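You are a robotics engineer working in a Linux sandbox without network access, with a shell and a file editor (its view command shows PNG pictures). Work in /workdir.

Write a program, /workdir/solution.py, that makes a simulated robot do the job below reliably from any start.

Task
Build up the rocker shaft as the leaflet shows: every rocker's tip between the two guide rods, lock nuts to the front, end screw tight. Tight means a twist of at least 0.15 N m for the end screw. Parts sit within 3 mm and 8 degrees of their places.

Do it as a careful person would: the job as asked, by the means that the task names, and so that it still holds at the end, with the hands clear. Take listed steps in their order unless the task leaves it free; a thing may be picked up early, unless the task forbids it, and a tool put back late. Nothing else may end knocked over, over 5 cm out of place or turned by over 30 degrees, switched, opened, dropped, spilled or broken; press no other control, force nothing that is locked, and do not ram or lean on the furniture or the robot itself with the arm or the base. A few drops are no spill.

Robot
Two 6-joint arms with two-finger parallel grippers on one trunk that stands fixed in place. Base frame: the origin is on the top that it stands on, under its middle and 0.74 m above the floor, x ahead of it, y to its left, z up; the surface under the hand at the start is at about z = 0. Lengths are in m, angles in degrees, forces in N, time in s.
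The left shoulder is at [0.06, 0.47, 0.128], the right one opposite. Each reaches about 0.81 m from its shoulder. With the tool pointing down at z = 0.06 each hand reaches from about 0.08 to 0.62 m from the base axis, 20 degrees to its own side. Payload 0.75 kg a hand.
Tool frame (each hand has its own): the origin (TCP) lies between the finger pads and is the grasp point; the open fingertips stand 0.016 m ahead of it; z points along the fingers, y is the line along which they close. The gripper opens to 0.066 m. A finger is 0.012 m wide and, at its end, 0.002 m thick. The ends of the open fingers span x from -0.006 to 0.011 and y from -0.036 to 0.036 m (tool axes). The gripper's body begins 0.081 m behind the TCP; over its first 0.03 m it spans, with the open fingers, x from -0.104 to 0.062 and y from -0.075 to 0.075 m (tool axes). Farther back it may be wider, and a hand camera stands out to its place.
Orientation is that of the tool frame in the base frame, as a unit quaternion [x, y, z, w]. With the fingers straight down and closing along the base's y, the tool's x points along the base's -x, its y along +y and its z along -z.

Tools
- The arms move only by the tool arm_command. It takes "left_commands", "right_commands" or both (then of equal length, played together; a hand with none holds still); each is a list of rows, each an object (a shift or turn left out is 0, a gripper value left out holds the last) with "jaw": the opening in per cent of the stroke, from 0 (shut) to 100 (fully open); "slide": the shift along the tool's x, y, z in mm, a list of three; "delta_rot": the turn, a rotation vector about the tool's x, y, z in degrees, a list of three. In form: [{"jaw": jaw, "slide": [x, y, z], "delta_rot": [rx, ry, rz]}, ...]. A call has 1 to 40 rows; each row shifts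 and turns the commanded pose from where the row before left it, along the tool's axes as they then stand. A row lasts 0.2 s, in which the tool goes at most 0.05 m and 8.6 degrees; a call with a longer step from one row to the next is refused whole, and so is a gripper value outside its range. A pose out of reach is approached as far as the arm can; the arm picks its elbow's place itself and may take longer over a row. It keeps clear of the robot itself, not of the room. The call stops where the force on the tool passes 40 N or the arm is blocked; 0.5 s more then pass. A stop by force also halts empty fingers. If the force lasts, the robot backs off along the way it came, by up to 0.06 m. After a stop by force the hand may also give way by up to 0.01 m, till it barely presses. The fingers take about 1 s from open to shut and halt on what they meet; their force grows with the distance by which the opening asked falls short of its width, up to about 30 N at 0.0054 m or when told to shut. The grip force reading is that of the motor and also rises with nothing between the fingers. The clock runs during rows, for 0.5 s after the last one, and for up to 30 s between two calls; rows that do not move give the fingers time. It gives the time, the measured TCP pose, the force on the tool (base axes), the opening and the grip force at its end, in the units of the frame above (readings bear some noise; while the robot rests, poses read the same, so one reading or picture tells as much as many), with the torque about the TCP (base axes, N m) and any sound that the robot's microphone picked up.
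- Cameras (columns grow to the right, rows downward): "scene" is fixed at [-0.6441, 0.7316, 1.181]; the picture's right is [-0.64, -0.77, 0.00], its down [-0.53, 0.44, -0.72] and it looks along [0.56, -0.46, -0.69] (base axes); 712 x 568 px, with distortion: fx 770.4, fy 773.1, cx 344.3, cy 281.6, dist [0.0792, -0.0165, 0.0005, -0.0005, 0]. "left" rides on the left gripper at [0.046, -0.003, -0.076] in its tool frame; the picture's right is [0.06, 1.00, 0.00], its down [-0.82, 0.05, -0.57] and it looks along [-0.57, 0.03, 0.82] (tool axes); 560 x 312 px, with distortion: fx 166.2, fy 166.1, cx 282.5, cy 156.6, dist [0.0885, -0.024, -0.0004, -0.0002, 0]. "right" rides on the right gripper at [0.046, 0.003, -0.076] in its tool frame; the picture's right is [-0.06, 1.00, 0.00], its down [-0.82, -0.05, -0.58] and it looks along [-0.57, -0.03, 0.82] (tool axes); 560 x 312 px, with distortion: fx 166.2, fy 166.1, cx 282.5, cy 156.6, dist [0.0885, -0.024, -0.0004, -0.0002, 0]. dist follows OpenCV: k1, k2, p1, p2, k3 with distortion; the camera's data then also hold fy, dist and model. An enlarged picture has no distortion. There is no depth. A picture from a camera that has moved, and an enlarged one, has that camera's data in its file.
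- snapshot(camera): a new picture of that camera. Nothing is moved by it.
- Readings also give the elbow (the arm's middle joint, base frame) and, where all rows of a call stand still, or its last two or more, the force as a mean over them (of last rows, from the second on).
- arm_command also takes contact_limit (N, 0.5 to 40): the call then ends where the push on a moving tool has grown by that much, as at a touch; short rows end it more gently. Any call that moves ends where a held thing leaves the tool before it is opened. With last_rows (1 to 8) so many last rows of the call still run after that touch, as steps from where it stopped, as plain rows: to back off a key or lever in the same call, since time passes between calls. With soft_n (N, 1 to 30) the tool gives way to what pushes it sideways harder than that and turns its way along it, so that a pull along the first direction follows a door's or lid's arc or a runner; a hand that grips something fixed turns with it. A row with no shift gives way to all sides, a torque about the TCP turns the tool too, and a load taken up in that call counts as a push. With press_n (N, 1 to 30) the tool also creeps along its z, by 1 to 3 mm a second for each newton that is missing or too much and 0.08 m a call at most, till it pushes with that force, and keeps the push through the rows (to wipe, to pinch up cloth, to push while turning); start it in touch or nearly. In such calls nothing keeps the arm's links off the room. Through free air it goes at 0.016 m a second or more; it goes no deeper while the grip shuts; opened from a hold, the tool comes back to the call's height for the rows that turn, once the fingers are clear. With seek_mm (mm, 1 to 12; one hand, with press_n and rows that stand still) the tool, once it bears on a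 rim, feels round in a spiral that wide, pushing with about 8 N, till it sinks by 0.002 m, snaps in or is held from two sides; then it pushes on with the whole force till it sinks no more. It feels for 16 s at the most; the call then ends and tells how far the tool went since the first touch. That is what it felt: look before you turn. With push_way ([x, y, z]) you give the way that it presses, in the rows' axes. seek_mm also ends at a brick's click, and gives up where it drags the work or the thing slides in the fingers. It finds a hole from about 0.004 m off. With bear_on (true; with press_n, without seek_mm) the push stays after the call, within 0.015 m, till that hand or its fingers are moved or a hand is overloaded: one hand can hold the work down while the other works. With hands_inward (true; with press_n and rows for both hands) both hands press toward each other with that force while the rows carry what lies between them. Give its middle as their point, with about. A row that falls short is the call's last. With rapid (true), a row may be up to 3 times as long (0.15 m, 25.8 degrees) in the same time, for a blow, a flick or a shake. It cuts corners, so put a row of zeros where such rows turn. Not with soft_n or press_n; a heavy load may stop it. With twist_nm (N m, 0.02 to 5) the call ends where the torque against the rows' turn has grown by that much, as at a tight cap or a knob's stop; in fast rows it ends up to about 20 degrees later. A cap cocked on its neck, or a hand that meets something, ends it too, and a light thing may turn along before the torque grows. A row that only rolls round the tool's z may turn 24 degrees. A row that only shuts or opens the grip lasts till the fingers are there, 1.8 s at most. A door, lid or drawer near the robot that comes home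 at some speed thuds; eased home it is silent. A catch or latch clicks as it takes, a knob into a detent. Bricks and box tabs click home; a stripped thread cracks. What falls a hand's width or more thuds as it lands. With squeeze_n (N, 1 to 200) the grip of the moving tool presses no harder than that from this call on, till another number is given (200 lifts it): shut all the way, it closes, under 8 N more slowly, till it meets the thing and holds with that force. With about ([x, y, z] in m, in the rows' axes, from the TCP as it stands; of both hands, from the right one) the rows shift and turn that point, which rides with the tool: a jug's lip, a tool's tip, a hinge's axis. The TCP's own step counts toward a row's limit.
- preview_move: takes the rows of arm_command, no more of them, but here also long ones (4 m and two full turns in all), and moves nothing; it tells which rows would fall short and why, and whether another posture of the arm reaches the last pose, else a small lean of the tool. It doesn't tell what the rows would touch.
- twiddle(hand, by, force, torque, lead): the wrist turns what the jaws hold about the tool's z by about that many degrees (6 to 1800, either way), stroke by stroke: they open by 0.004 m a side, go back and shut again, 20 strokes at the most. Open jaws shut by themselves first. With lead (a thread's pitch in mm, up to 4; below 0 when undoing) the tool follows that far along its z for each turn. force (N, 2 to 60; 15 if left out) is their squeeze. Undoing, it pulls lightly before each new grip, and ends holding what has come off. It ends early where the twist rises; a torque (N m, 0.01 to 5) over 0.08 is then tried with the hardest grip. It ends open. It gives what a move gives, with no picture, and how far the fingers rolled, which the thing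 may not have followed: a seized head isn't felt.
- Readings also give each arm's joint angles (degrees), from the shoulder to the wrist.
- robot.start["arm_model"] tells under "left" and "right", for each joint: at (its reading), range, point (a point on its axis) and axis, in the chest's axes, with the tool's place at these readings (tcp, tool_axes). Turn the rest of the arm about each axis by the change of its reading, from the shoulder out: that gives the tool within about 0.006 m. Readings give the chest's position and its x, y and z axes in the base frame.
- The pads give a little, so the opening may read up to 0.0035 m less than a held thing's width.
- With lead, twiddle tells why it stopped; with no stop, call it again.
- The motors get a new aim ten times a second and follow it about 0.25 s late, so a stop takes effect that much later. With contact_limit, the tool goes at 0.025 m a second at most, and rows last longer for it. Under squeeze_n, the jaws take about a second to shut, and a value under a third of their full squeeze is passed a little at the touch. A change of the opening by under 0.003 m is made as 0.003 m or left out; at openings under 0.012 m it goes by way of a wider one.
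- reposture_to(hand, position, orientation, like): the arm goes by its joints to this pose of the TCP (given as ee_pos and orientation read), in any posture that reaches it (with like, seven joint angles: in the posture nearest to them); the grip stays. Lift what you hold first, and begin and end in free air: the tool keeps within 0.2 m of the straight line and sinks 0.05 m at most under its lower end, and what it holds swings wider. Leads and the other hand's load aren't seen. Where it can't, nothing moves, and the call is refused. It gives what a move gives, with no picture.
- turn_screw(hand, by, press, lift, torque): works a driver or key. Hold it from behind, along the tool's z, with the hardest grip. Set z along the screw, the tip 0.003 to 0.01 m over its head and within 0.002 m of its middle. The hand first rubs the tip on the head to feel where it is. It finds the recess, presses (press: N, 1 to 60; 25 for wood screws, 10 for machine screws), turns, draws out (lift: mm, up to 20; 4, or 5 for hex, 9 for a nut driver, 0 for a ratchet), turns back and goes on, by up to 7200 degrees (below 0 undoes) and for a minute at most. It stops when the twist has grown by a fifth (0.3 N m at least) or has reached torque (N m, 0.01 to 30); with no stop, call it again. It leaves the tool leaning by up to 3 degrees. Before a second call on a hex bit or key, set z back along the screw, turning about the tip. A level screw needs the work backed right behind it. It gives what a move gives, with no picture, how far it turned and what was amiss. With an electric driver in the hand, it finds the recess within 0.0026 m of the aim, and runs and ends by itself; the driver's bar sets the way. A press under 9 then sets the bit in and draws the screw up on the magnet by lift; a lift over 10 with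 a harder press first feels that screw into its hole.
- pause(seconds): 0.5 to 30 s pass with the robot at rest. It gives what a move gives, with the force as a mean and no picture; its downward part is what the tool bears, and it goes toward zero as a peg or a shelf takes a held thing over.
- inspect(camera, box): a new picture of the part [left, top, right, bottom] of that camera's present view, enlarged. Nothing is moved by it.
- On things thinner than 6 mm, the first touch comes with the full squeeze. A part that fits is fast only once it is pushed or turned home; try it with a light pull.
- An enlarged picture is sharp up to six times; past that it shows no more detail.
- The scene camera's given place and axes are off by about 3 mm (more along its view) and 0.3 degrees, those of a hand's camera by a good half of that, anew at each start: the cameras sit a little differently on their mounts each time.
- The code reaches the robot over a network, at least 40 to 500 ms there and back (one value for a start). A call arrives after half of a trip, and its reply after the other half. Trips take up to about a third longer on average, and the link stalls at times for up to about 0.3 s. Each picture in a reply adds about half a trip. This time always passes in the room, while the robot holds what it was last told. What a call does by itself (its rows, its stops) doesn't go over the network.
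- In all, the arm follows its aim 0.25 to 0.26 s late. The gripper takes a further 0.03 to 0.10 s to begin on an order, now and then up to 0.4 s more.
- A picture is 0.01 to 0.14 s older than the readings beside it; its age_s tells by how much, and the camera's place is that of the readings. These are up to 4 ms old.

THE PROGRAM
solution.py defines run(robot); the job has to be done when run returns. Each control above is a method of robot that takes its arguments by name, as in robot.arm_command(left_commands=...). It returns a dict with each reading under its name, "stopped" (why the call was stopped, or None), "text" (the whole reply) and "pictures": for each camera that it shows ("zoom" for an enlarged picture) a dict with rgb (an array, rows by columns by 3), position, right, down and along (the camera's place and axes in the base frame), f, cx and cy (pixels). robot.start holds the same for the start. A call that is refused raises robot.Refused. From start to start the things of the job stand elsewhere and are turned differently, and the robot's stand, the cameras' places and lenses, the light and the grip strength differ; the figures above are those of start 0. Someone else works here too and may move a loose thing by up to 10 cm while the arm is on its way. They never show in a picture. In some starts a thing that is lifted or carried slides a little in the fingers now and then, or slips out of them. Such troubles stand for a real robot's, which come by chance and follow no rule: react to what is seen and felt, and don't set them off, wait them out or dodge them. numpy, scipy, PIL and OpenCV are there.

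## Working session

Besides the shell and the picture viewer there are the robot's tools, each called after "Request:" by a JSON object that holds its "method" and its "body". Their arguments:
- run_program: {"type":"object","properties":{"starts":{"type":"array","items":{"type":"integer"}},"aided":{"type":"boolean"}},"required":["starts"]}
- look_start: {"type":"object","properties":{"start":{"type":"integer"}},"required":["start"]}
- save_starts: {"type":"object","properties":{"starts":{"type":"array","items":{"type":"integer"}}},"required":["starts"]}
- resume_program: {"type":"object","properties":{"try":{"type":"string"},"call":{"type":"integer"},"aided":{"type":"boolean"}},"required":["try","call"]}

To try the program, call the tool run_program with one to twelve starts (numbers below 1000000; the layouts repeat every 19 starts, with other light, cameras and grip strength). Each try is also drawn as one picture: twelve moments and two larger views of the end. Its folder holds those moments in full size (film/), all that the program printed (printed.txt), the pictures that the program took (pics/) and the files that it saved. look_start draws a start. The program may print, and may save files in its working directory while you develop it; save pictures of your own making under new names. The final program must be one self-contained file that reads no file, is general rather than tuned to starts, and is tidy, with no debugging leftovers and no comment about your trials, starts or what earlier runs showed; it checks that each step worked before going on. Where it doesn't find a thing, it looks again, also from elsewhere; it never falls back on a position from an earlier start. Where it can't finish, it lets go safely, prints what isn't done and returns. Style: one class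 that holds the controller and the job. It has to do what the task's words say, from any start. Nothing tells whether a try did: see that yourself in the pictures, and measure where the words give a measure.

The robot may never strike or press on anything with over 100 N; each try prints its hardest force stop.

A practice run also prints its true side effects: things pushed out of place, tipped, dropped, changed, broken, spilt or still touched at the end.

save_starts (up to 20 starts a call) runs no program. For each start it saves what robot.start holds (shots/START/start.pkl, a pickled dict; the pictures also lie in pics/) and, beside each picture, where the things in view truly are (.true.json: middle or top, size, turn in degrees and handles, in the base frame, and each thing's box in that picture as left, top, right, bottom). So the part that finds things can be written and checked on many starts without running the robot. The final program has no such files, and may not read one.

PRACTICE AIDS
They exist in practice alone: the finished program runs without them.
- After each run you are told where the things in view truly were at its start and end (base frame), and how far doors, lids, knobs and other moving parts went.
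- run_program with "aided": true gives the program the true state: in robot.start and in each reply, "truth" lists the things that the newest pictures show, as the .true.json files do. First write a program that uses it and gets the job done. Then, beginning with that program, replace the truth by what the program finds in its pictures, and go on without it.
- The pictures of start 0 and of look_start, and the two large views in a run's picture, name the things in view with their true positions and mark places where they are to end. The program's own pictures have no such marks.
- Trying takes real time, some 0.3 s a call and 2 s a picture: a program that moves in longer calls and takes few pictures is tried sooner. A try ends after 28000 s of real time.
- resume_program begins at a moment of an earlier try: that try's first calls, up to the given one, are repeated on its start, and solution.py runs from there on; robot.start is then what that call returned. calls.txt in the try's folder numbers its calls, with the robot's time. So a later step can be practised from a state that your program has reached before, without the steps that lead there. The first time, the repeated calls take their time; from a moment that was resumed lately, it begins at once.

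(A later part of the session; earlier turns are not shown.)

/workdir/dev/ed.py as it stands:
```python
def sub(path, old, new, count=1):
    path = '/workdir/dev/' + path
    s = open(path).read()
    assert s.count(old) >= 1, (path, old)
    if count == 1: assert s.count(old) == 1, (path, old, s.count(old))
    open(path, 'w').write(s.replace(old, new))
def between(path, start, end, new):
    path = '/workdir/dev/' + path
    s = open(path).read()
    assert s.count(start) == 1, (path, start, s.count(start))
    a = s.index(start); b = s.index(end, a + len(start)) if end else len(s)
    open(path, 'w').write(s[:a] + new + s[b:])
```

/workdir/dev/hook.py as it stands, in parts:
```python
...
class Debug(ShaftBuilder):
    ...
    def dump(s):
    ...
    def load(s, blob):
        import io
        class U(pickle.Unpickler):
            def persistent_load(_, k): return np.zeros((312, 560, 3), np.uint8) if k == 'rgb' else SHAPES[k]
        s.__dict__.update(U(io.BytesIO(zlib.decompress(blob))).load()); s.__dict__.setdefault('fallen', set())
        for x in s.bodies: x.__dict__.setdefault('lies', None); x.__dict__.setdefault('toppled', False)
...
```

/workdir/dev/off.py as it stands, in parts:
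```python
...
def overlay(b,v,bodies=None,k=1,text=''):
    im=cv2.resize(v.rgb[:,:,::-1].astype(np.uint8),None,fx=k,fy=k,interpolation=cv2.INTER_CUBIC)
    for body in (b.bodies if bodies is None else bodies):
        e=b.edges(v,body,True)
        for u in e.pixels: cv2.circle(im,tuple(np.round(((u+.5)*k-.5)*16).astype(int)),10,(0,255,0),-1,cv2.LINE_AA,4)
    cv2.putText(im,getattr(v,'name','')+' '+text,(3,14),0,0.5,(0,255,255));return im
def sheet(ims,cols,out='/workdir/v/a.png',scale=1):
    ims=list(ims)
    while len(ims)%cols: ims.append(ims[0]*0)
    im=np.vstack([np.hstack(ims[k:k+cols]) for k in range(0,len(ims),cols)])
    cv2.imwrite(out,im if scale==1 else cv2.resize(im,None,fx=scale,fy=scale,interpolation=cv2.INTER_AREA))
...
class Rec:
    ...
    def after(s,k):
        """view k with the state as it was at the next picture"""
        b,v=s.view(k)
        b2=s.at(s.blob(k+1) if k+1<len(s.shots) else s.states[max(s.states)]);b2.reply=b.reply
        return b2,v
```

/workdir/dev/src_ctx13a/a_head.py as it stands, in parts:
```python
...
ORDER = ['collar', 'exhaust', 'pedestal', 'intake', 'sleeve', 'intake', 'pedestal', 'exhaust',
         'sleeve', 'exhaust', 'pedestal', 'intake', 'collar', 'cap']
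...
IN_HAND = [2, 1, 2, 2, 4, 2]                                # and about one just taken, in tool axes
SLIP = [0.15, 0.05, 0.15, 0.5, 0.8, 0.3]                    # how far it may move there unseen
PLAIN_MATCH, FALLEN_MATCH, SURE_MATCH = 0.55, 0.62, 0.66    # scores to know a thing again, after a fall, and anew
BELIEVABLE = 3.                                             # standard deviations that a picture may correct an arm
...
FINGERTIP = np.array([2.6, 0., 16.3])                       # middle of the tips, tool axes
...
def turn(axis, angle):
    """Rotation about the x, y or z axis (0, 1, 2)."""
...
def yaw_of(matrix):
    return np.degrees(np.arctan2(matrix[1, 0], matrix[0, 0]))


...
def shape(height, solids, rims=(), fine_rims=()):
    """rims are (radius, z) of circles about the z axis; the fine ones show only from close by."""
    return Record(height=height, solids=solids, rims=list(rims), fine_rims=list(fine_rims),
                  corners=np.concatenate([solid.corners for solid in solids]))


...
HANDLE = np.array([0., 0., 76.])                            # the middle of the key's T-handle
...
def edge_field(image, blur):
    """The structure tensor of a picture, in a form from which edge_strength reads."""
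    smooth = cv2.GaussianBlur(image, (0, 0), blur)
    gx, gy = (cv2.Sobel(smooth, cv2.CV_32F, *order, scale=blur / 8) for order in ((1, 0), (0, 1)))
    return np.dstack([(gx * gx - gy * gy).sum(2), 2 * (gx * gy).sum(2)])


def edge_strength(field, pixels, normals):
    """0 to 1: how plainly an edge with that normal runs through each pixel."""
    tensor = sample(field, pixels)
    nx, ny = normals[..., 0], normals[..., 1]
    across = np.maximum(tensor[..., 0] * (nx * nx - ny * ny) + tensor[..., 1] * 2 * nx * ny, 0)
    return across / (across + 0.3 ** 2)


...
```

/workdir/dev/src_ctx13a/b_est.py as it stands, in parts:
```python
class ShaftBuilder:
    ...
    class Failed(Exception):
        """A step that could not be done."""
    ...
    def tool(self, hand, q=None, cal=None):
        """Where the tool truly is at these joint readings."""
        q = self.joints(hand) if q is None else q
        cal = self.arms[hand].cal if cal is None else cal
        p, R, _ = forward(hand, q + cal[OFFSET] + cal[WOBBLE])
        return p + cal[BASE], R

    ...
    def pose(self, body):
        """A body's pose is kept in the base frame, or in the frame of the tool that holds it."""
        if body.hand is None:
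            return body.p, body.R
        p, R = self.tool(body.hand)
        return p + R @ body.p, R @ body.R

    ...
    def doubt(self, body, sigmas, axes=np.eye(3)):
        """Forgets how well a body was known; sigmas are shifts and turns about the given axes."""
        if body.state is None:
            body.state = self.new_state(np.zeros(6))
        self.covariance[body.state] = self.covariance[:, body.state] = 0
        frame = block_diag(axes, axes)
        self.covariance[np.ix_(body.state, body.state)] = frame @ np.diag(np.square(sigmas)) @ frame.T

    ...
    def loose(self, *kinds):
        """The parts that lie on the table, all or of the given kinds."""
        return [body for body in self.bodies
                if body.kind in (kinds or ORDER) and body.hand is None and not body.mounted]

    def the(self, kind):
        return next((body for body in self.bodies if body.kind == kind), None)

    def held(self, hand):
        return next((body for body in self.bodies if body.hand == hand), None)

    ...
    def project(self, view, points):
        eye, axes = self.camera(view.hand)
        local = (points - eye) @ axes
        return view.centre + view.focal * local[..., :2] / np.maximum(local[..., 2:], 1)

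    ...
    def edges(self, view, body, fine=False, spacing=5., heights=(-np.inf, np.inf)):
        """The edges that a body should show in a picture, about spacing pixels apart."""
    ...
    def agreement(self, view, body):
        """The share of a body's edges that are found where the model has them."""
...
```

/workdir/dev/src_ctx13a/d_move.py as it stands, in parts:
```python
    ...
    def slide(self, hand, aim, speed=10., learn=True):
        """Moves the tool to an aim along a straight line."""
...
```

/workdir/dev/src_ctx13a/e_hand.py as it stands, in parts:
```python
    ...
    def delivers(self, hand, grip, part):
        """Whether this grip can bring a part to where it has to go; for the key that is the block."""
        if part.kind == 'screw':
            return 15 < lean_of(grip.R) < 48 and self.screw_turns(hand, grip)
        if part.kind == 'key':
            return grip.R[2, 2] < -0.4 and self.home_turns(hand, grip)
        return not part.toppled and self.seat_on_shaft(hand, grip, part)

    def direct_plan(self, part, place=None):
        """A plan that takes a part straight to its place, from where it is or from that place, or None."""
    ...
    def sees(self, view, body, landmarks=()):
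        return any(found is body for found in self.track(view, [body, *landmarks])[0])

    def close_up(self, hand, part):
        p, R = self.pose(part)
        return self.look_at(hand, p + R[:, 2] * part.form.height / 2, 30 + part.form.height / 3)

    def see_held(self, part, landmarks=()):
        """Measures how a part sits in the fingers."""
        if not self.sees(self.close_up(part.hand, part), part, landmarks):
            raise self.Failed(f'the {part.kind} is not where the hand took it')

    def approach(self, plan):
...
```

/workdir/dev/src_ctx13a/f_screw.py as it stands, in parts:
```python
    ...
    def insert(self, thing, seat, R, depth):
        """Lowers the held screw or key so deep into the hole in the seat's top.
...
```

```bash
cd /workdir/dev; cat > /tmp/e.py <<'E'
import sys; sys.path.insert(0,'/workdir/dev')
from ed import *
sub('src/e_hand.py','''    def see_held(self, part, landmarks=()):
        """Measures how a part sits in the fingers."""
        if not self.sees(self.close_up(part.hand, part), part, landmarks):
            raise self.Failed(f'the {part.kind} is not where the hand took it')
''','''    def follow_slip(self, view, thing):
        """Searches how far a held thing has slid and swung between the fingers.

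        The long sides of the screw and the key match wherever these slide to, and would hold a fit back.
        """
        edges, (p, R) = self.edges(view, thing, spacing=4), self.tool(thing.hand)
        if len(edges.points) < 15:
            return
        points, field = thing.p + edges.local @ thing.R.T - FINGERTIP, edge_field(view.image, 2)
        steps = np.arange(-8, 8.1, 0.5)
        slides = np.array(list(product(steps, [0], steps)))
        options = []
        for swing in range(-14, 15):
            moved = points @ turn(1, swing).T + FINGERTIP + slides[:, None]
            scores = edge_strength(field, self.project(view, p + moved @ R.T), edges.normals).mean(1)
            scores -= SLIP_COST * (np.linalg.norm(slides, axis=1) + 0.6 * abs(swing))
            options.append(Record(score=scores.max(), slide=slides[scores.argmax()], swing=swing))
        best = max(options, key=score_of)
        self.last_slip = best
        if np.linalg.norm(best.slide) + 0.6 * abs(best.swing) > 1.2:
            thing.p = turn(1, best.swing) @ (thing.p - FINGERTIP) + FINGERTIP + best.slide
            thing.R = turn(1, best.swing) @ thing.R
            self.doubt(thing, IN_HAND)

    def see_held(self, part, landmarks=()):
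        """Measures how a part sits in the fingers."""
        view = self.close_up(part.hand, part)
        if part.kind not in ORDER:
            self.follow_slip(view, part)
        if not self.sees(view, part, landmarks):
            raise self.Failed(f'the {part.kind} is not where the hand took it')
''')
sub('src/a_head.py','''PLAIN_MATCH, FALLEN''','''SLIP_COST = 0.006
PLAIN_MATCH, FALLEN''')
E
python3 /tmp/e.py; cat > keyeval.py <<'E'
from off import *
import off
data=pickle.load(open('keyset.pkl','rb')); kind=sys.argv[1]; recs={}
off.SLIP_COST=float(sys.argv[2]); half=int(sys.argv[3])
for n,(run,k,kd,t,jt) in enumerate(data):
    if kd!=kind or t['tilt']>40 or int(run[-1])%2!=half: continue
    if run not in recs: recs={run:Rec(run)}
    r=recs[run]; row=[]
    for mode in (0,1):
        b,v=r.view(k); b.verbose=False; h=b.held(v.hand)
        t0=time.time()
        if mode: b.follow_slip(v,h)
        dt=time.time()-t0
        high=b.pose(h)[0][2]>200
        lm=(([b.the('screw')] if kind=='key' else [])+b.stack[-3:]) if high and b.the('screw') else b.loose('block')
        ok=b.sees(v,h,lm)
        p,R=b.pose(h); c=p+(42 if kind=='key' else -5)*R[:,2]; tc=np.array(t['centre'])*1000+(b.jig.p-jt)*[1,1,0]
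        row.append('%s e(%2.0f %2.0f %2.0f) t%d/%.0f a%.2f'%('ok ' if ok else 'BAD',*((c-tc)@turn(2,yaw_of(R))),t['tilt'],np.degrees(np.arccos(R[2,2])),b.agreement(v,h)))
    s=b.last_slip
    print(run[:3],run[9:],k,'z%3.0f'%p[2],row[0],'->',row[1],'slip',s.slide[[0,2]],s.swing,'sc %.2f'%s.score,'%.1fs'%dt,flush=True)
E
python3 keyeval.py key 0.006 0 > /tmp/k0.txt & python3 keyeval.py key 0.006 1 > /tmp/k1.txt; wait; cat /tmp/k0.txt /tmp/k1.txt | wc -l; cat /tmp/k0.txt /tmp/k1.txt | sort | awk '{split($0,a,"slip"); gsub(/[\[\]]/," ",a[2]); split(a[2],s," "); if (sqrt(s[1]^2+s[2]^2)+0.6*sqrt(s[3]^2)>1.2) print}'
```

```text
252
037 19 229 z 45 ok  e(-1  1 -0) t1/1 a1.00 -> ok  e(-2  1 -0) t1/1 a0.99 slip [-1.   1.5] 0 sc 0.89 0.3s
037 19 242 z287 ok  e( 3 -1 -0) t0/1 a0.65 -> ok  e( 2 -1 -0) t0/1 a0.63 slip [ 0. -2.] 0 sc 0.84 0.6s
037 19 244 z 52 ok  e(-0  2 -0) t3/1 a0.50 -> ok  e(-5  4  1) t3/1 a0.70 slip [ 2.5 -2. ] 1 sc 0.67 0.5s
037 19 248 z 36 ok  e(-1  1 -2) t5/3 a0.59 -> ok  e(-4  4  0) t5/2 a0.81 slip [ 3. -5.] 0 sc 0.70 0.4s
037 19 249 z 55 ok  e(-2  1 -2) t5/3 a0.55 -> ok  e(-4  3 -0) t5/2 a0.71 slip [ 2. -3.] -3 sc 0.69 0.5s
037 19 252 z 32 ok  e( 1  0 -0) t1/1 a0.65 -> ok  e(-1  1  0) t1/1 a0.87 slip [ 1.5 -2. ] -2 sc 0.84 0.3s
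037 20 198 z 44 ok  e(-3 -0 -1) t0/0 a0.92 -> ok  e(-1 -0 -1) t0/1 a0.96 slip [-0.5  1. ] -1 sc 0.91 0.3s
037 20 203 z270 ok  e(-1 -0  1) t1/0 a0.95 -> ok  e(-1 -0  1) t1/0 a0.98 slip [0.5 0.5] 1 sc 0.84 0.2s
037 20 210 z287 ok  e(-1  1 -2) t4/4 a0.86 -> ok  e(-1  1 -1) t4/8 a0.86 slip [1.  0.5] -5 sc 0.80 0.3s
037 20 212 z 52 ok  e(-0  1 -2) t2/0 a0.86 -> ok  e(-1  0 -1) t2/3 a0.89 slip [-0.5 -1. ] -3 sc 0.83 0.5s
037 23 235 z269 ok  e( 1 -1  1) t2/1 a0.94 -> ok  e(-0 -1  0) t2/1 a0.95 slip [-0.5  1.5] 0 sc 0.90 0.2s
037 23 242 z286 ok  e(-1 -0 -1) t1/1 a0.97 -> ok  e(-1 -0 -1) t1/1 a0.98 slip [-0.5  2.5] 0 sc 0.87 0.3s
037 23 244 z 42 ok  e(-1 -4  7) t4/1 a0.52 -> ok  e( 0 -4 -0) t4/3 a0.94 slip [3.5 6. ] 3 sc 0.80 0.3s
037 23 248 z 24 ok  e( 6 -5  2) t1/1 a0.68 -> ok  e( 3 -4 -1) t1/1 a0.94 slip [3.  7.5] 0 sc 0.78 0.3s
037 25 212 z 45 ok  e( 0  1 -0) t0/1 a0.96 -> ok  e(-0  1 -1) t0/1 a0.96 slip [-0.5  1.5] -1 sc 0.94 0.4s
037 25 217 z270 ok  e( 2 -1  2) t3/1 a0.83 -> ok  e(-1 -1 -0) t3/2 a0.98 slip [-1.  4.] 0 sc 0.87 0.3s
037 25 228 z 53 ok  e(-0 -0 -1) t2/0 a0.72 -> ok  e( 1  0 -1) t2/2 a0.74 slip [0.5 0.5] -2 sc 0.88 0.5s
037 25 231 z 33 ok  e( 1  0 -2) t0/0 a0.70 -> ok  e(-0 -1 -1) t0/2 a0.81 slip [ 1. -2.] 0 sc 0.89 0.4s
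037 31 218 z271 ok  e( 0  1  0) t3/1 a0.88 -> ok  e( 6  1  1) t3/4 a0.84 slip [ 1.  -0.5] 3 sc 0.85 0.3s
037 31 225 z282 ok  e(-1  0 -1) t2/1 a0.77 -> ok  e(-1  0 -1) t2/1 a0.76 slip [0.  1.5] 1 sc 0.73 0.6s
037 31 230 z 33 ok  e(-1 -0 -1) t1/1 a0.82 -> ok  e( 1 -1 -1) t1/1 a0.83 slip [ 0.5 -1.5] 0 sc 0.88 0.3s
037 33 202 z 46 ok  e(-3 -2 -0) t1/1 a0.96 -> ok  e(-3 -2 -0) t1/1 a0.96 slip [-0.5  1.5] 0 sc 0.92 0.4s
037 33 222 z 52 ok  e( 3  4 -1) t0/0 a0.71 -> ok  e( 3  3 -1) t0/0 a0.71 slip [ 1.  -1.5] 0 sc 0.83 0.3s
037 34 201 z 45 ok  e( 1 -2  0) t1/1 a1.00 -> ok  e( 1 -2  0) t1/1 a1.00 slip [-1.  1.] 0 sc 0.90 0.3s
037 34 202 z287 ok  e( 2  1 -1) t2/1 a0.93 -> ok  e( 3  1 -1) t2/1 a0.92 slip [-1.   3.5] 1 sc 0.83 0.3s
037 34 206 z270 ok  e( 0  1  0) t1/1 a0.85 -> ok  e( 1  1  0) t1/1 a0.85 slip [-0.5  2. ] 1 sc 0.85 0.4s
037 34 213 z 53 ok  e(-2 -2  0) t0/0 a0.74 -> ok  e(-1 -2  0) t0/0 a0.75 slip [ 0.5 -1.5] 0 sc 0.82 0.5s
037 35 195 z 45 ok  e(-1  2 -1) t0/1 a0.94 -> ok  e(-1  2 -1) t0/1 a0.97 slip [-1.   1.5] 0 sc 0.92 0.3s
037 35 210 z287 ok  e( 0  1 -0) t1/2 a0.97 -> ok  e( 0  1 -0) t1/2 a0.97 slip [ 1.  -0.5] -1 sc 0.90 0.2s
037 35 212 z 51 ok  e(-2  2  2) t4/2 a0.86 -> ok  e(-1  2 -1) t4/3 a0.94 slip [1.  3.5] 3 sc 0.92 0.3s
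037 35 215 z 29 ok  e( 1  2  1) t0/2 a0.85 -> ok  e( 0  2 -1) t0/1 a0.93 slip [0.5 2. ] 1 sc 0.90 0.3s
039 12 237 z 45 ok  e( 4  4 -0) t0/1 a0.81 -> ok  e( 2  4 -0) t0/2 a0.91 slip [-0.5  0.5] -1 sc 0.93 0.4s
039 12 256 z 50 ok  e(-0  2 -1) t6/1 a0.75 -> ok  e(-0 -0 -2) t6/1 a0.87 slip [0.5 0.5] 1 sc 0.91 0.2s
039 12 284 z287 ok  e( 2  1 -1) t1/1 a0.70 -> ok  e( 2  1 -1) t1/1 a0.70 slip [-1.  0.] 1 sc 0.83 0.5s
039 12 286 z 51 ok  e(-2 -2 -1) t3/2 a0.57 -> ok  e(-5 -3 -3) t3/5 a0.64 slip [ 2. -1.] 3 sc 0.69 0.5s
039 12 290 z 32 ok  e(-2 -3 -0) t1/1 a0.70 -> ok  e(-3 -3 -0) t1/1 a0.91 slip [ 1. -1.] 0 sc 0.78 0.5s
039 14 233 z 42 ok  e( 2 -4  1) t1/1 a0.76 -> ok  e( 3 -4  1) t1/1 a0.79 slip [3.5 1.5] 2 sc 0.89 0.3s
039 16 368 z 44 ok  e(-2 -0 -1) t1/1 a0.99 -> ok  e(-2 -0 -1) t1/1 a0.99 slip [-1.  3.] 0 sc 0.87 0.2s
039 16 369 z285 ok  e(-0  1  3) t2/2 a0.81 -> ok  e( 0  1 -1) t2/1 a0.99 slip [1.  2.5] 1 sc 0.88 0.3s
039 16 373 z269 ok  e( 2  0  5) t3/2 a0.73 -> ok  e(-1  1  0) t3/2 a0.95 slip [-0.5  5.5] 1 sc 0.86 0.2s
039 16 374 z285 ok  e( 1  0  5) t3/3 a0.70 -> ok  e( 0  1  0) t3/2 a0.99 slip [-0.5  5.5] 3 sc 0.88 0.4s
039 16 378 z268 ok  e( 0  0  1) t1/1 a0.70 -> ok  e(-1  0 -1) t1/0 a0.95 slip [0. 2.] 0 sc 0.90 0.3s
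039 16 390 z 32 ok  e(-3 -1 -1) t1/1 a0.77 -> ok  e(-1  0 -1) t1/1 a0.83 slip [ 1. -1.] 0 sc 0.86 0.4s
039 17 234 z 44 ok  e(-2 -2 -1) t0/1 a1.00 -> ok  e(-2 -2 -1) t0/1 a0.97 slip [-0.5  3. ] -1 sc 0.89 0.3s
039 17 239 z269 ok  e(-1  0  1) t1/0 a0.92 -> ok  e(-2  0  0) t1/0 a0.91 slip [0.5 0.5] 2 sc 0.88 0.3s
039 17 248 z288 ok  e(-1  0 -1) t0/0 a0.78 -> ok  e(-1  0 -1) t0/0 a0.78 slip [ 0.  -0.5] -2 sc 0.90 0.4s
039 17 253 z 32 ok  e( 1  1 -1) t1/1 a0.77 -> ok  e( 2  0 -1) t1/2 a0.82 slip [ 0.  -1.5] 0 sc 0.85 0.5s
039 5 272 z 45 ok  e(-1  0  1) t0/1 a0.82 -> ok  e( 2 -1 -0) t0/1 a0.80 slip [0.5 1.5] -2 sc 0.84 0.3s
039 5 273 z289 ok  e(-1  1 -0) t1/0 a0.80 -> ok  e( 1 -0 -1) t1/2 a0.85 slip [0.  0.5] -2 sc 0.85 0.5s
039 5 284 z287 ok  e(-1 -0 -1) t0/1 a0.62 -> ok  e(-1 -0 -1) t0/1 a0.63 slip [ 0.  -1.5] 0 sc 0.85 0.3s
039 5 286 z 53 ok  e( 0 -1 -2) t0/0 a0.72 -> ok  e( 0 -1 -2) t0/1 a0.73 slip [ 1. -2.] 1 sc 0.80 0.4s
039 5 289 z 33 ok  e(-0 -0 -1) t0/1 a0.66 -> ok  e( 2  1  0) t0/1 a0.79 slip [ 1.5 -2.5] 0 sc 0.84 0.5s
039 8 374 z 45 ok  e(-3  2 -1) t0/0 a0.86 -> ok  e(-1  1 -1) t0/1 a0.82 slip [-1.   2.5] 0 sc 0.83 0.4s
039 8 375 z289 ok  e( 1  1 -1) t0/1 a0.80 -> ok  e( 1  0 -1) t0/1 a0.81 slip [0.  0.5] -2 sc 0.84 0.6s
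039 8 401 z 38 ok  e(-2  1 -2) t4/1 a0.85 -> ok  e(-2  3  2) t4/2 a0.81 slip [-0.5 -1. ] 3 sc 0.87 0.2s
039 8 402 z 52 ok  e(-2  0 -2) t5/1 a0.90 -> ok  e(-2  0 -0) t5/5 a0.94 slip [ 0. -1.] 1 sc 0.87 0.2s
039 8 406 z 36 ok  e(-2  1 -1) t6/0 a0.76 -> ok  e(-2  2 -1) t6/4 a0.92 slip [-0.5 -0.5] 4 sc 0.86 0.1s
039 8 411 z 33 ok  e(-2  2 -1) t7/1 a0.82 -> ok  e(-3  1  0) t7/7 a0.88 slip [-0.5 -0.5] 7 sc 0.84 0.2s
039 8 412 z 54 ok  e(-3  0 -0) t7/1 a0.79 -> ok  e(-3  1  1) t7/7 a0.90 slip [-0.5 -0.5] 6 sc 0.86 0.3s
039 8 416 z 29 ok  e(-5  1 -0) t7/1 a0.62 -> ok  e(-5  1 -2) t7/3 a0.92 slip [0.5 1. ] 3 sc 0.86 0.3s
039 8 440 z 37 ok  e(-6  1 -0) t3/1 a0.79 -> ok  e(-6  1  1) t3/3 a0.94 slip [ 0. -1.] 2 sc 0.85 0.3s
039 8 445 z 37 ok  e(-6  1 -0) t3/1 a0.79 -> ok  e(-6  1  1) t3/3 a0.94 slip [-0.5 -0.5] 1 sc 0.87 0.2s
039 8 446 z 52 ok  e(-5  1 -0) t3/1 a0.75 -> ok  e(-5  1  1) t3/3 a0.94 slip [-0.5 -0.5] 1 sc 0.86 0.4s
040 101 191 z271 ok  e(-0 -0 -1) t1/0 a0.94 -> ok  e(-1 -0 -1) t1/1 a0.94 slip [0. 2.] 0 sc 0.86 0.3s
040 101 202 z 54 ok  e( 5  6 -1) t0/0 a0.71 -> ok  e( 2  7 -0) t0/1 a0.83 slip [ 1.  -1.5] 0 sc 0.85 0.4s
040 101 205 z 33 ok  e( 5  5 -1) t1/1 a0.72 -> ok  e( 3  6 -0) t1/1 a0.88 slip [ 0.5 -0.5] -1 sc 0.85 0.5s
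040 102 191 z 45 ok  e(-0  0 -1) t0/1 a1.00 -> ok  e(-0  0 -1) t0/1 a0.99 slip [-1.  1.] 0 sc 0.93 0.4s
040 102 192 z287 ok  e( 1  0  0) t1/1 a0.93 -> ok  e( 2  0 -0) t1/1 a0.96 slip [-0.5  2. ] 1 sc 0.93 0.2s
040 102 195 z268 ok  e( 1 -0 -0) t1/1 a0.98 -> ok  e(-0 -0  0) t1/1 a0.97 slip [0.5 0.5] 2 sc 0.94 0.3s
040 102 200 z287 ok  e(-1 -0 -1) t1/1 a0.97 -> ok  e(-1 -0 -1) t1/1 a0.97 slip [-1.   1.5] 0 sc 0.92 0.3s
040 103 226 z292 ok  e(-2  3 -0) t3/1 a0.73 -> ok  e(-2  2 -0) t3/1 a0.72 slip [-0.5  1.5] 0 sc 0.66 0.5s
040 103 238 z 54 ok  e(-1  2 -1) t3/1 a0.60 -> ok  e( 2  2 -0) t3/3 a0.78 slip [ 2. -3.] 2 sc 0.79 0.4s
040 103 241 z 34 ok  e(-2 -1 -2) t1/0 a0.64 -> ok  e( 0  1 -0) t1/2 a0.85 slip [ 2.  -3.5] 1 sc 0.85 0.3s
040 104 209 z292 ok  e( 0 -0  4) t1/0 a0.69 -> ok  e(-1 -0 -0) t1/0 a0.99 slip [2.5 4. ] 1 sc 0.84 0.4s
040 104 213 z274 ok  e( 5 -0 -4) t7/1 a0.72 -> ok  e(-0  0 -1) t7/7 a0.95 slip [3.  0.5] -5 sc 0.79 0.3s
040 104 214 z293 ok  e( 7  0 -4) t7/2 a0.69 -> ok  e(-2  0 -2) t7/8 a0.95 slip [-3.5  2.5] -8 sc 0.78 0.2s
040 104 217 z267 ok  e( 3 -1 -3) t9/4 a0.83 -> ok  e( 5 -1  1) t9/6 a0.82 slip [ 6.5 -4. ] -7 sc 0.70 0.4s
040 104 218 z294 ok  e( 2 -0 -3) t9/4 a0.73 -> ok  e(-2  0 -1) t9/10 a0.98 slip [-1.5 -0.5] -6 sc 0.81 0.4s
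040 104 221 z264 ok  e( 2 -0 -3) t2/2 a0.85 -> ok  e(-0 -0 -6) t2/4 a0.80 slip [-1.5  3.5] 0 sc 0.80 0.2s
040 104 222 z293 ok  e( 1 -0 -3) t2/2 a0.81 -> ok  e(-1 -0 -1) t2/2 a0.92 slip [-1. -1.] -4 sc 0.83 0.2s
040 104 226 z291 ok  e(-2 -0 -1) t1/1 a0.91 -> ok  e( 1 -0  1) t1/2 a0.91 slip [ 0.5 -2. ] 2 sc 0.82 0.3s
040 104 240 z284 ok  e(-0  0 -1) t3/2 a0.93 -> ok  e(-2  0 -2) t3/2 a0.98 slip [-2.   4.5] 0 sc 0.85 0.3s
040 104 246 z 25 ok  e(-0  1  2) t3/2 a0.75 -> ok  e( 0  1  1) t3/2 a0.88 slip [0. 1.] 2 sc 0.88 0.3s
040 105 196 z269 ok  e(-1  0  0) t2/1 a0.76 -> ok  e(-3  1  0) t2/2 a0.78 slip [0.5 0. ] 2 sc 0.82 0.4s
040 105 205 z 52 ok  e(-0  1 -1) t0/0 a0.75 -> ok  e(-1  2 -1) t0/0 a0.73 slip [ 1. -1.] 0 sc 0.84 0.5s
040 105 208 z 33 ok  e(-0  1 -1) t1/1 a0.71 -> ok  e(-2  2  0) t1/1 a0.79 slip [ 1.  -1.5] 0 sc 0.89 0.3s
040 106 202 z 44 ok  e(-5 -3 -1) t1/1 a0.80 -> ok  e( 0 -3 -2) t1/2 a0.97 slip [-2.   5.5] 0 sc 0.84 0.4s
040 106 203 z287 ok  e(-4 -2  1) t1/0 a0.84 -> ok  e( 1 -2 -0) t1/1 a0.95 slip [-1.5  4. ] -1 sc 0.85 0.2s
040 106 206 z270 ok  e(-2 -1  1) t4/2 a0.80 -> ok  e(-0 -1  0) t4/2 a0.95 slip [-1.  3.] 2 sc 0.87 0.2s
040 106 215 z287 ok  e( 0  1  1) t4/2 a0.71 -> ok  e( 0  1  1) t4/2 a0.71 slip [0.5 0. ] -2 sc 0.86 0.7s
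040 107 208 z 45 ok  e( 3  3 -0) t0/1 a0.81 -> ok  e( 0  4 -1) t0/1 a0.95 slip [-1.  2.] 0 sc 0.92 0.4s
040 107 209 z287 ok  e( 2  1  0) t1/0 a0.90 -> ok  e(-1  2 -1) t1/1 a0.94 slip [-1.  1.] -1 sc 0.92 0.2s
040 107 213 z270 ok  e( 2  1  1) t3/2 a0.89 -> ok  e(-1  1  0) t3/1 a0.95 slip [-1.5  3. ] 1 sc 0.90 0.3s
040 107 220 z284 ok  e(-0  1 -2) t0/2 a0.85 -> ok  e(-0  1 -2) t0/2 a0.84 slip [-0.5 -1.5] 0 sc 0.80 0.4s
040 107 222 z 53 ok  e( 1  3 -1) t2/0 a0.89 -> ok  e( 1  3 -2) t2/1 a0.90 slip [0.  1.5] 1 sc 0.88 0.4s
040 107 225 z 33 ok  e( 1  2 -1) t1/1 a0.90 -> ok  e( 1  2 -1) t1/1 a0.90 slip [0.5 0.5] 1 sc 0.88 0.2s
040 109 211 z 46 ok  e(-2 -4 -1) t0/1 a0.97 -> ok  e(-2 -4 -1) t0/1 a0.97 slip [-0.5  0.5] -1 sc 0.93 0.3s
040 110 188 z 45 ok  e( 0 -3 -0) t0/1 a0.96 -> ok  e( 1 -3 -0) t0/1 a0.97 slip [-1.  2.] 0 sc 0.89 0.3s
040 110 193 z269 ok  e( 0  0  1) t2/1 a0.85 -> ok  e( 2 -0 -0) t2/1 a0.93 slip [-0.5  2.5] 0 sc 0.85 0.4s
040 111 207 z 44 ok  e(-1 -2 -1) t1/1 a0.94 -> ok  e(-1 -2 -1) t1/1 a0.97 slip [-1.5  4. ] 0 sc 0.91 0.3s
040 111 211 z270 ok  e( 0  0 -0) t2/1 a0.97 -> ok  e(-0  0 -0) t2/1 a0.97 slip [-0.5  1.5] 1 sc 0.87 0.3s
042 112 201 z 45 ok  e(-2  1 -1) t0/1 a0.84 -> ok  e( 0  1 -1) t0/1 a1.00 slip [-1.  2.] 0 sc 0.89 0.3s
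042 112 202 z288 ok  e( 0  0 -0) t1/1 a0.93 -> ok  e( 1  0 -1) t1/1 a0.96 slip [-1.   3.5] 1 sc 0.86 0.3s
042 112 206 z267 ok  e(-1  0  0) t2/1 a0.95 -> ok  e( 1  0 -1) t2/1 a0.97 slip [-0.5  2. ] 1 sc 0.86 0.2s
042 112 211 z286 ok  e( 0 -0 -0) t1/2 a0.75 -> ok  e( 2  0 -1) t1/1 a0.75 slip [0.5 0.5] -1 sc 0.83 0.4s
042 112 216 z 33 ok  e( 1 -1 -1) t1/1 a0.72 -> ok  e(-1 -2 -0) t1/2 a0.85 slip [ 1.  -1.5] 0 sc 0.86 0.4s
042 113 234 z286 ok  e(-0 -1 -1) t2/1 a0.91 -> ok  e( 0 -1 -1) t2/1 a0.95 slip [-0.5  1.5] 1 sc 0.91 0.4s
042 113 238 z268 ok  e( 0 -0  0) t2/1 a0.90 -> ok  e( 0 -0 -0) t2/1 a0.97 slip [-0.5  1. ] 1 sc 0.91 0.2s
042 114 216 z 45 ok  e(-0 -2 -1) t0/1 a0.96 -> ok  e(-0 -2 -1) t0/1 a0.94 slip [-0.5  1.5] 0 sc 0.91 0.4s
042 114 217 z289 ok  e(-1  0 -1) t1/0 a0.99 -> ok  e(-1  0 -1) t1/0 a1.00 slip [0.  1.5] 0 sc 0.92 0.3s
042 114 221 z268 ok  e( 1  0  2) t2/0 a0.97 -> ok  e(-1  0  0) t2/0 a0.98 slip [-0.5  2. ] 0 sc 0.92 0.3s
042 114 231 z 32 ok  e( 1 -3 -1) t0/1 a0.78 -> ok  e(-1 -2  0) t0/1 a0.82 slip [ 1.5 -4. ] 0 sc 0.87 0.5s
042 115 204 z287 ok  e(-3  0  0) t1/1 a0.84 -> ok  e( 0  0 -1) t1/2 a0.95 slip [-1.   2.5] -1 sc 0.89 0.5s
042 115 208 z269 ok  e(-3 -1  2) t3/1 a0.73 -> ok  e(-0 -0 -0) t3/2 a0.92 slip [-1.   3.5] 3 sc 0.86 0.4s
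042 115 219 z 51 ok  e( 1 -1 -0) t1/0 a0.75 -> ok  e( 1 -1 -1) t1/0 a0.85 slip [ 1.  -1.5] 0 sc 0.89 0.6s
042 116 213 z 44 ok  e( 3 -1 -1) t1/1 a0.99 -> ok  e( 2 -1 -1) t1/1 a0.99 slip [-1.  1.] -1 sc 0.90 0.3s
042 116 225 z 54 ok  e( 3 -2  0) t1/1 a0.75 -> ok  e( 2 -2 -0) t1/1 a0.86 slip [ 1. -1.] 0 sc 0.88 0.7s
042 116 228 z 33 ok  e( 3 -2 -1) t0/0 a0.70 -> ok  e( 1 -3 -0) t0/1 a0.86 slip [ 1. -2.] 0 sc 0.89 0.5s
042 117 220 z 45 ok  e( 0 -2 -1) t1/1 a1.00 -> ok  e( 0 -2 -1) t1/1 a0.97 slip [-1.   1.5] 0 sc 0.90 0.4s
042 117 221 z286 ok  e( 2  3  1) t4/1 a0.80 -> ok  e(-0  3 -3) t4/4 a0.99 slip [2.  3.5] 4 sc 0.89 0.3s
042 117 225 z264 ok  e( 6  1  2) t6/2 a0.68 -> ok  e( 4  1 -2) t6/5 a0.94 slip [3.5 3.5] 3 sc 0.83 0.2s
042 117 226 z286 ok  e( 6  2  2) t6/1 a0.74 -> ok  e( 1  2 -2) t6/6 a0.90 slip [3.5 1.5] 4 sc 0.82 0.3s
042 117 229 z266 ok  e( 6  1  2) t6/1 a0.72 -> ok  e( 2  1 -2) t6/5 a0.91 slip [4.5 3. ] 5 sc 0.86 0.2s
042 118 197 z 37 ok  e( 3 -3  2) t1/1 a0.87 -> ok  e( 1 -3  1) t1/1 a0.94 slip [4.5 8. ] 1 sc 0.82 0.3s
042 118 198 z285 ok  e( 1 -2  2) t2/1 a0.64 -> ok  e(-0 -2 -2) t2/1 a0.94 slip [0.  5.5] 1 sc 0.89 0.3s
042 118 202 z268 ok  e( 2 -1  5) t3/1 a0.72 -> ok  e(-1 -1 -1) t3/2 a0.98 slip [-0.5  7. ] 1 sc 0.87 0.2s
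042 118 203 z285 ok  e( 2 -1  4) t3/1 a0.72 -> ok  e( 0 -1 -1) t3/2 a1.00 slip [0. 6.] 3 sc 0.89 0.3s
042 118 207 z268 ok  e( 1 -0  5) t3/1 a0.65 -> ok  e(-2 -0 -1) t3/2 a1.00 slip [-1.   7.5] 1 sc 0.87 0.3s
042 118 208 z286 ok  e( 1 -1  4) t2/2 a0.72 -> ok  e(-1 -1 -1) t2/2 a1.00 slip [0. 7.] 3 sc 0.88 0.3s
042 118 212 z273 ok  e( 0 -0  1) t0/1 a0.73 -> ok  e(-1 -0 -1) t0/1 a0.95 slip [0. 2.] 1 sc 0.84 0.4s
042 118 213 z287 ok  e( 1 -1  0) t0/1 a0.73 -> ok  e(-2 -1 -3) t0/0 a0.97 slip [-0.5  3. ] 0 sc 0.89 0.3s
042 118 216 z268 ok  e( 1 -0  2) t2/0 a0.76 -> ok  e(-1 -0 -1) t2/1 a0.93 slip [-0.5  3. ] 0 sc 0.87 0.2s
042 118 225 z 52 ok  e(-1 -3  1) t0/1 a0.77 -> ok  e(-0 -3  1) t0/0 a0.80 slip [ 1. -1.] 0 sc 0.87 0.6s
042 118 228 z 33 ok  e(-1 -4  0) t1/1 a0.74 -> ok  e( 3 -3  1) t1/1 a0.85 slip [ 1.5 -2.5] 0 sc 0.86 0.4s
042 119 193 z288 ok  e(-2  6  0) t8/1 a0.52 -> ok  e(-5  6  0) t8/1 a0.64 slip [ 2. -2.] 2 sc 0.63 0.4s
042 119 197 z265 ok  e(-6 -4  0) t10/2 a0.47 -> ok  e(-3 -3 -8) t10/9 a0.47 slip [6. 3.] -11 sc 0.49 0.4s
042 119 198 z285 BAD e(-5 -4 -0) t10/2 a0.37 -> ok  e(-3 -5 -4) t10/10 a0.51 slip [4.5 4.5] -12 sc 0.53 0.5s
042 119 212 z 55 ok  e(-1 -0 -3) t5/0 a0.80 -> ok  e(-1  2  0) t5/6 a0.94 slip [-1.5 -3. ] 4 sc 0.84 0.2s
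042 119 216 z 34 ok  e(-1  1 -1) t2/0 a0.64 -> ok  e(-1 -2  2) t2/2 a0.93 slip [-2.5 -0.5] 0 sc 0.84 0.2s
042 119 237 z 52 ok  e(-1 -1 -0) t0/1 a0.69 -> ok  e(-2 -0 -2) t0/1 a0.78 slip [ 0.5 -0.5] 1 sc 0.78 0.6s
042 119 240 z 32 ok  e(-2 -0 -1) t1/1 a0.66 -> ok  e(-5  1  0) t1/0 a0.72 slip [ 1.  -2.5] 1 sc 0.77 0.4s
042 120 204 z 45 ok  e(-2 -2 -0) t0/1 a1.00 -> ok  e(-2 -2 -1) t0/1 a1.00 slip [-0.5  1.5] -1 sc 0.95 0.4s
042 120 209 z270 ok  e( 1 -1 -0) t1/0 a1.00 -> ok  e( 0 -1 -1) t1/0 a0.97 slip [0. 1.] 1 sc 0.90 0.3s
042 121 196 z268 ok  e(-0 -0  1) t2/1 a0.97 -> ok  e( 1 -1  0) t2/1 a0.95 slip [-0.5  1.5] 1 sc 0.91 0.3s
042 121 201 z285 ok  e(-1  0 -1) t2/1 a0.99 -> ok  e(-2  0 -1) t2/1 a0.96 slip [-1.5  3.5] 0 sc 0.78 0.4s
042 122 210 z 53 ok  e(-1  2 -1) t1/0 a0.74 -> ok  e(-1  2 -1) t1/0 a0.75 slip [ 1.  -1.5] 0 sc 0.87 0.6s
042 123 177 z 45 ok  e(-2 -2 -1) t0/1 a1.00 -> ok  e(-2 -2 -1) t0/1 a1.00 slip [-0.5  1.5] 0 sc 0.89 0.4s
042 123 182 z270 ok  e( 1 -0  1) t0/0 a0.97 -> ok  e(-1 -0 -0) t0/0 a0.98 slip [-0.5  2. ] 0 sc 0.87 0.2s
```

```bash
cd /workdir; grep -h "PICK key" runs/04*/printed.txt runs/039*/printed.txt | awk '{for(i=1;i<=NF;i++) if($i=="cost") print $(i+2), $(i+4)}' | sort | uniq -c; grep -l "PICK key.* 42.6 " runs/04*/printed.txt runs/039*/printed.txt; grep "PICK key" runs/042_start119/printed.txt | cut -c1-150; cd dev;  cat > /tmp/t.py <<'E'
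import sys; sys.path.insert(0,'/workdir/dev')
from off import *
ims=[]
for run,k in (('042_start119',192),('042_start119',193),('042_start119',197),('040_start103',225),('040_start103',226),('040_start103',238)):
    r=Rec(run); b,v=r.after(k)
    im=overlay(b,v,[b.the('key')],1.5,run)
    ims.append(im[:,160:700])
sheet(ims,3,scale=1)
E
python3 /tmp/t.py
```

```text
      6 26 -56
      2 26 -62
      1 26 -76
      5 26 64
      1 26 70
      4 36 -25
      1 36 -30
     13 36 -35
      3 36 -40
     13 36 -45
      2 36 -50
      2 36 2
      2 42.6 -11
      3 42.6 -14
      4 42.6 -17
     10 42.6 -21
      7 42.6 -24
      1 42.6 -30
      1 42.6 -7
runs/040_start101/printed.txt
runs/040_start103/printed.txt
runs/040_start105/printed.txt
runs/040_start106/printed.txt
runs/040_start108/printed.txt
runs/040_start109/printed.txt
runs/040_start110/printed.txt
runs/040_start111/printed.txt
runs/042_start112/printed.txt
runs/042_start114/printed.txt
runs/042_start115/printed.txt
runs/042_start116/printed.txt
runs/042_start118/printed.txt
runs/042_start119/printed.txt
runs/042_start120/printed.txt
runs/042_start122/printed.txt
runs/039_start12/printed.txt
runs/039_start16/printed.txt
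runs/039_start17/printed.txt
runs/039_start5/printed.txt
runs/039_start8/printed.txt
[629 t=1017 v189] PICK key [ 147.23 -341.35] yaw -108 right cost 11.5 42.6 lean -24 head -154 [ 42.07  10.39 122.93   9.18 101.04 130.37]
[685 t=1111 v207] PICK key [297.08 -90.26] yaw 21 right cost 1.2 26 lean -56 head 90 [ 40.54  19.23 112.68  37.89  46.55  79.69]
[720 t=1162 v218] PICK key [ 146.27 -342.79] yaw -108 right cost 11.5 42.6 lean -24 head -154 [ 41.87  10.79 123.23   8.75 100.83 129.44]
[823 t=1323 v233] PICK key [200.05   7.45] yaw 107 right cost 15.3 42.6 lean -30 head -145 [ 73.92 -11.47  98.82  -6.15  32.74 -51.51]
```

View /workdir/v/a.png

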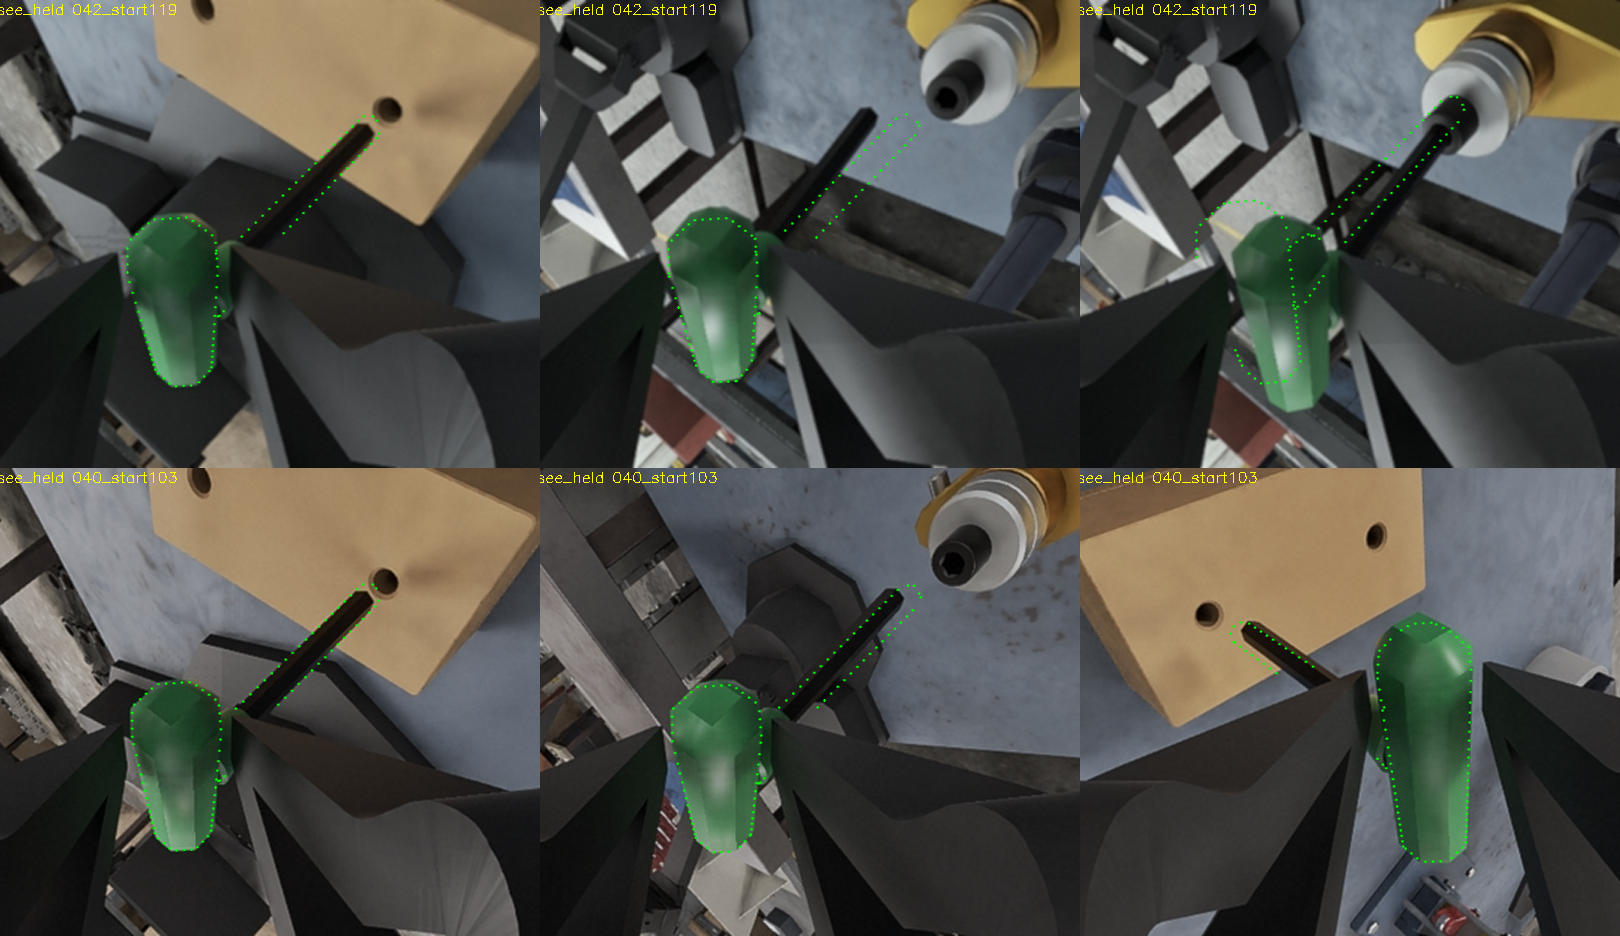

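```bash
cd /workdir/dev; cat > /tmp/e.py <<'E'
import sys; sys.path.insert(0,'/workdir/dev')
from ed import *
between('src/e_hand.py','    def follow_slip(self, view, thing):','    def see_held(','''    def follow_slip(self, view, thing, reach, rolls=(0,)):
        """Searches how far a held thing has slid and swung between the fingers, or rolled about its handle.

        The long sides of the screw and the key match wherever these slide to, and would hold a fit back.
        """
        edges, (p, R) = self.edges(view, thing, spacing=4), self.tool(thing.hand)
        if len(edges.points) < 15:
            return
        field, steps = edge_field(view.image, 2), np.arange(-reach, reach + 0.1, 0.5)
        slides, options = np.array(list(product(steps, [0], steps))), []
        for roll, swing in product(rolls, range(-14, 15)):
            axes = turn(1, swing) @ thing.R @ turn(0, roll)
            origin = FINGERTIP + turn(1, swing) @ (thing.p + thing.R @ HANDLE - FINGERTIP) - axes @ HANDLE
            pixels = self.project(view, p + (origin + edges.local @ axes.T + slides[:, None]) @ R.T)
            sizes = np.linalg.norm(slides, axis=1) + 0.6 * np.hypot(swing, roll)
            scores = edge_strength(field, pixels, edges.normals).mean(1) - SLIP_COST * sizes
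            options.append(Record(score=scores.max(), p=origin + slides[scores.argmax()], R=axes,
                                  size=sizes[scores.argmax()]))
        best = max(options, key=score_of)
        if best.size > 1.2:
            thing.p, thing.R = best.p, best.R
            self.doubt(thing, IN_HAND)

''')
sub('src/e_hand.py','''        if part.kind not in ORDER:
            self.follow_slip(view, part)
''','''        if part.kind == 'key':
            self.follow_slip(view, part, 1, range(-14, 15))
        if part.kind not in ORDER:
            self.follow_slip(view, part, 8)
''')
E
python3 /tmp/e.py; cat > keyeval.py <<'E'
from off import *
import off
data=pickle.load(open('keyset.pkl','rb')); kind=sys.argv[1]; recs={}; half=int(sys.argv[2]); out=[]
def m1(b,v,h): b.follow_slip(v,h,8)
def m2(b,v,h): b.follow_slip(v,h,1,range(-14,15)); b.follow_slip(v,h,8)
def m3(b,v,h): b.follow_slip(v,h,8); b.follow_slip(v,h,1,range(-14,15))
def m4(b,v,h): b.follow_slip(v,h,8); b.follow_slip(v,h,1,range(-14,15)); b.follow_slip(v,h,4)
def m0(b,v,h): pass
for n,(run,k,kd,t,jt) in enumerate(data):
    if kd!=kind or t['tilt']>40 or int(run[-1])%2!=half: continue
    if run not in recs: recs={run:Rec(run)}
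    r=recs[run]; row=[]
    for m in [globals()[a] for a in sys.argv[3:]]:
        b,v=r.view(k); b.verbose=False; h=b.held(v.hand); side=abs(h.R[1,2])>0.4
        t0=time.time(); m(b,v,h); dt=time.time()-t0
        high=b.pose(h)[0][2]>200
        lm=(([b.the('screw')] if kind=='key' else [])+b.stack[-3:]) if high and b.the('screw') else b.loose('block')
        ok=b.sees(v,h,lm)
        p,R=b.pose(h); c=p+(42 if kind=='key' else -5)*R[:,2]; tc=np.array(t['centre'])*1000+(b.jig.p-jt)*[1,1,0]
        row.append([ok,*((c-tc)@turn(2,yaw_of(R))),np.degrees(np.arccos(R[2,2]))-t['tilt'],b.agreement(v,h),dt])
    out.append((run,k,p[2],side,t['tilt'],np.array(row)))
pickle.dump(out,open(f'/tmp/ke{half}.pkl','wb'))
E
cat > keysum.py <<'E'
import pickle,numpy as np
np.set_printoptions(suppress=True,linewidth=200,precision=2)
d=pickle.load(open('/tmp/ke0.pkl','rb'))+pickle.load(open('/tmp/ke1.pkl','rb'))
for name,sel in (('high plain',lambda x:x[2]>200 and not x[3]),('high side',lambda x:x[2]>200 and x[3]),('low plain',lambda x:x[2]<200 and not x[3]),('low side',lambda x:x[2]<200 and x[3])):
    a=np.array([x[5] for x in d if sel(x)])
    if not len(a): continue
    print(name,len(a))
    for m in range(a.shape[1]): print('  ok %.2f'%a[:,m,0].mean(),'rms',np.sqrt((a[:,m,1:5]**2).mean(0)),'max',np.abs(a[:,m,1:5]).max(0),'agree %.2f min %.2f'%(a[:,m,5].mean(),a[:,m,5].min()),'t %.1f'%a[:,m,6].mean())
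for x in d:
    r=x[5][-1]
    if x[2]>200 and (np.abs(r[1:4]).max()>3 or abs(r[4])>3 or r[5]<0.65): print(x[:5],x[5][0,1:6],r[1:6])
E
python3 keyeval.py key 0 m0 m1 m2 m3 m4 & python3 keyeval.py key 1 m0 m1 m2 m3 m4; wait; python3 keysum.py
```

```text
Still running in the background as job /tmp/bash_jobs.1000/83fd99f5c48c (pid 12733).
```

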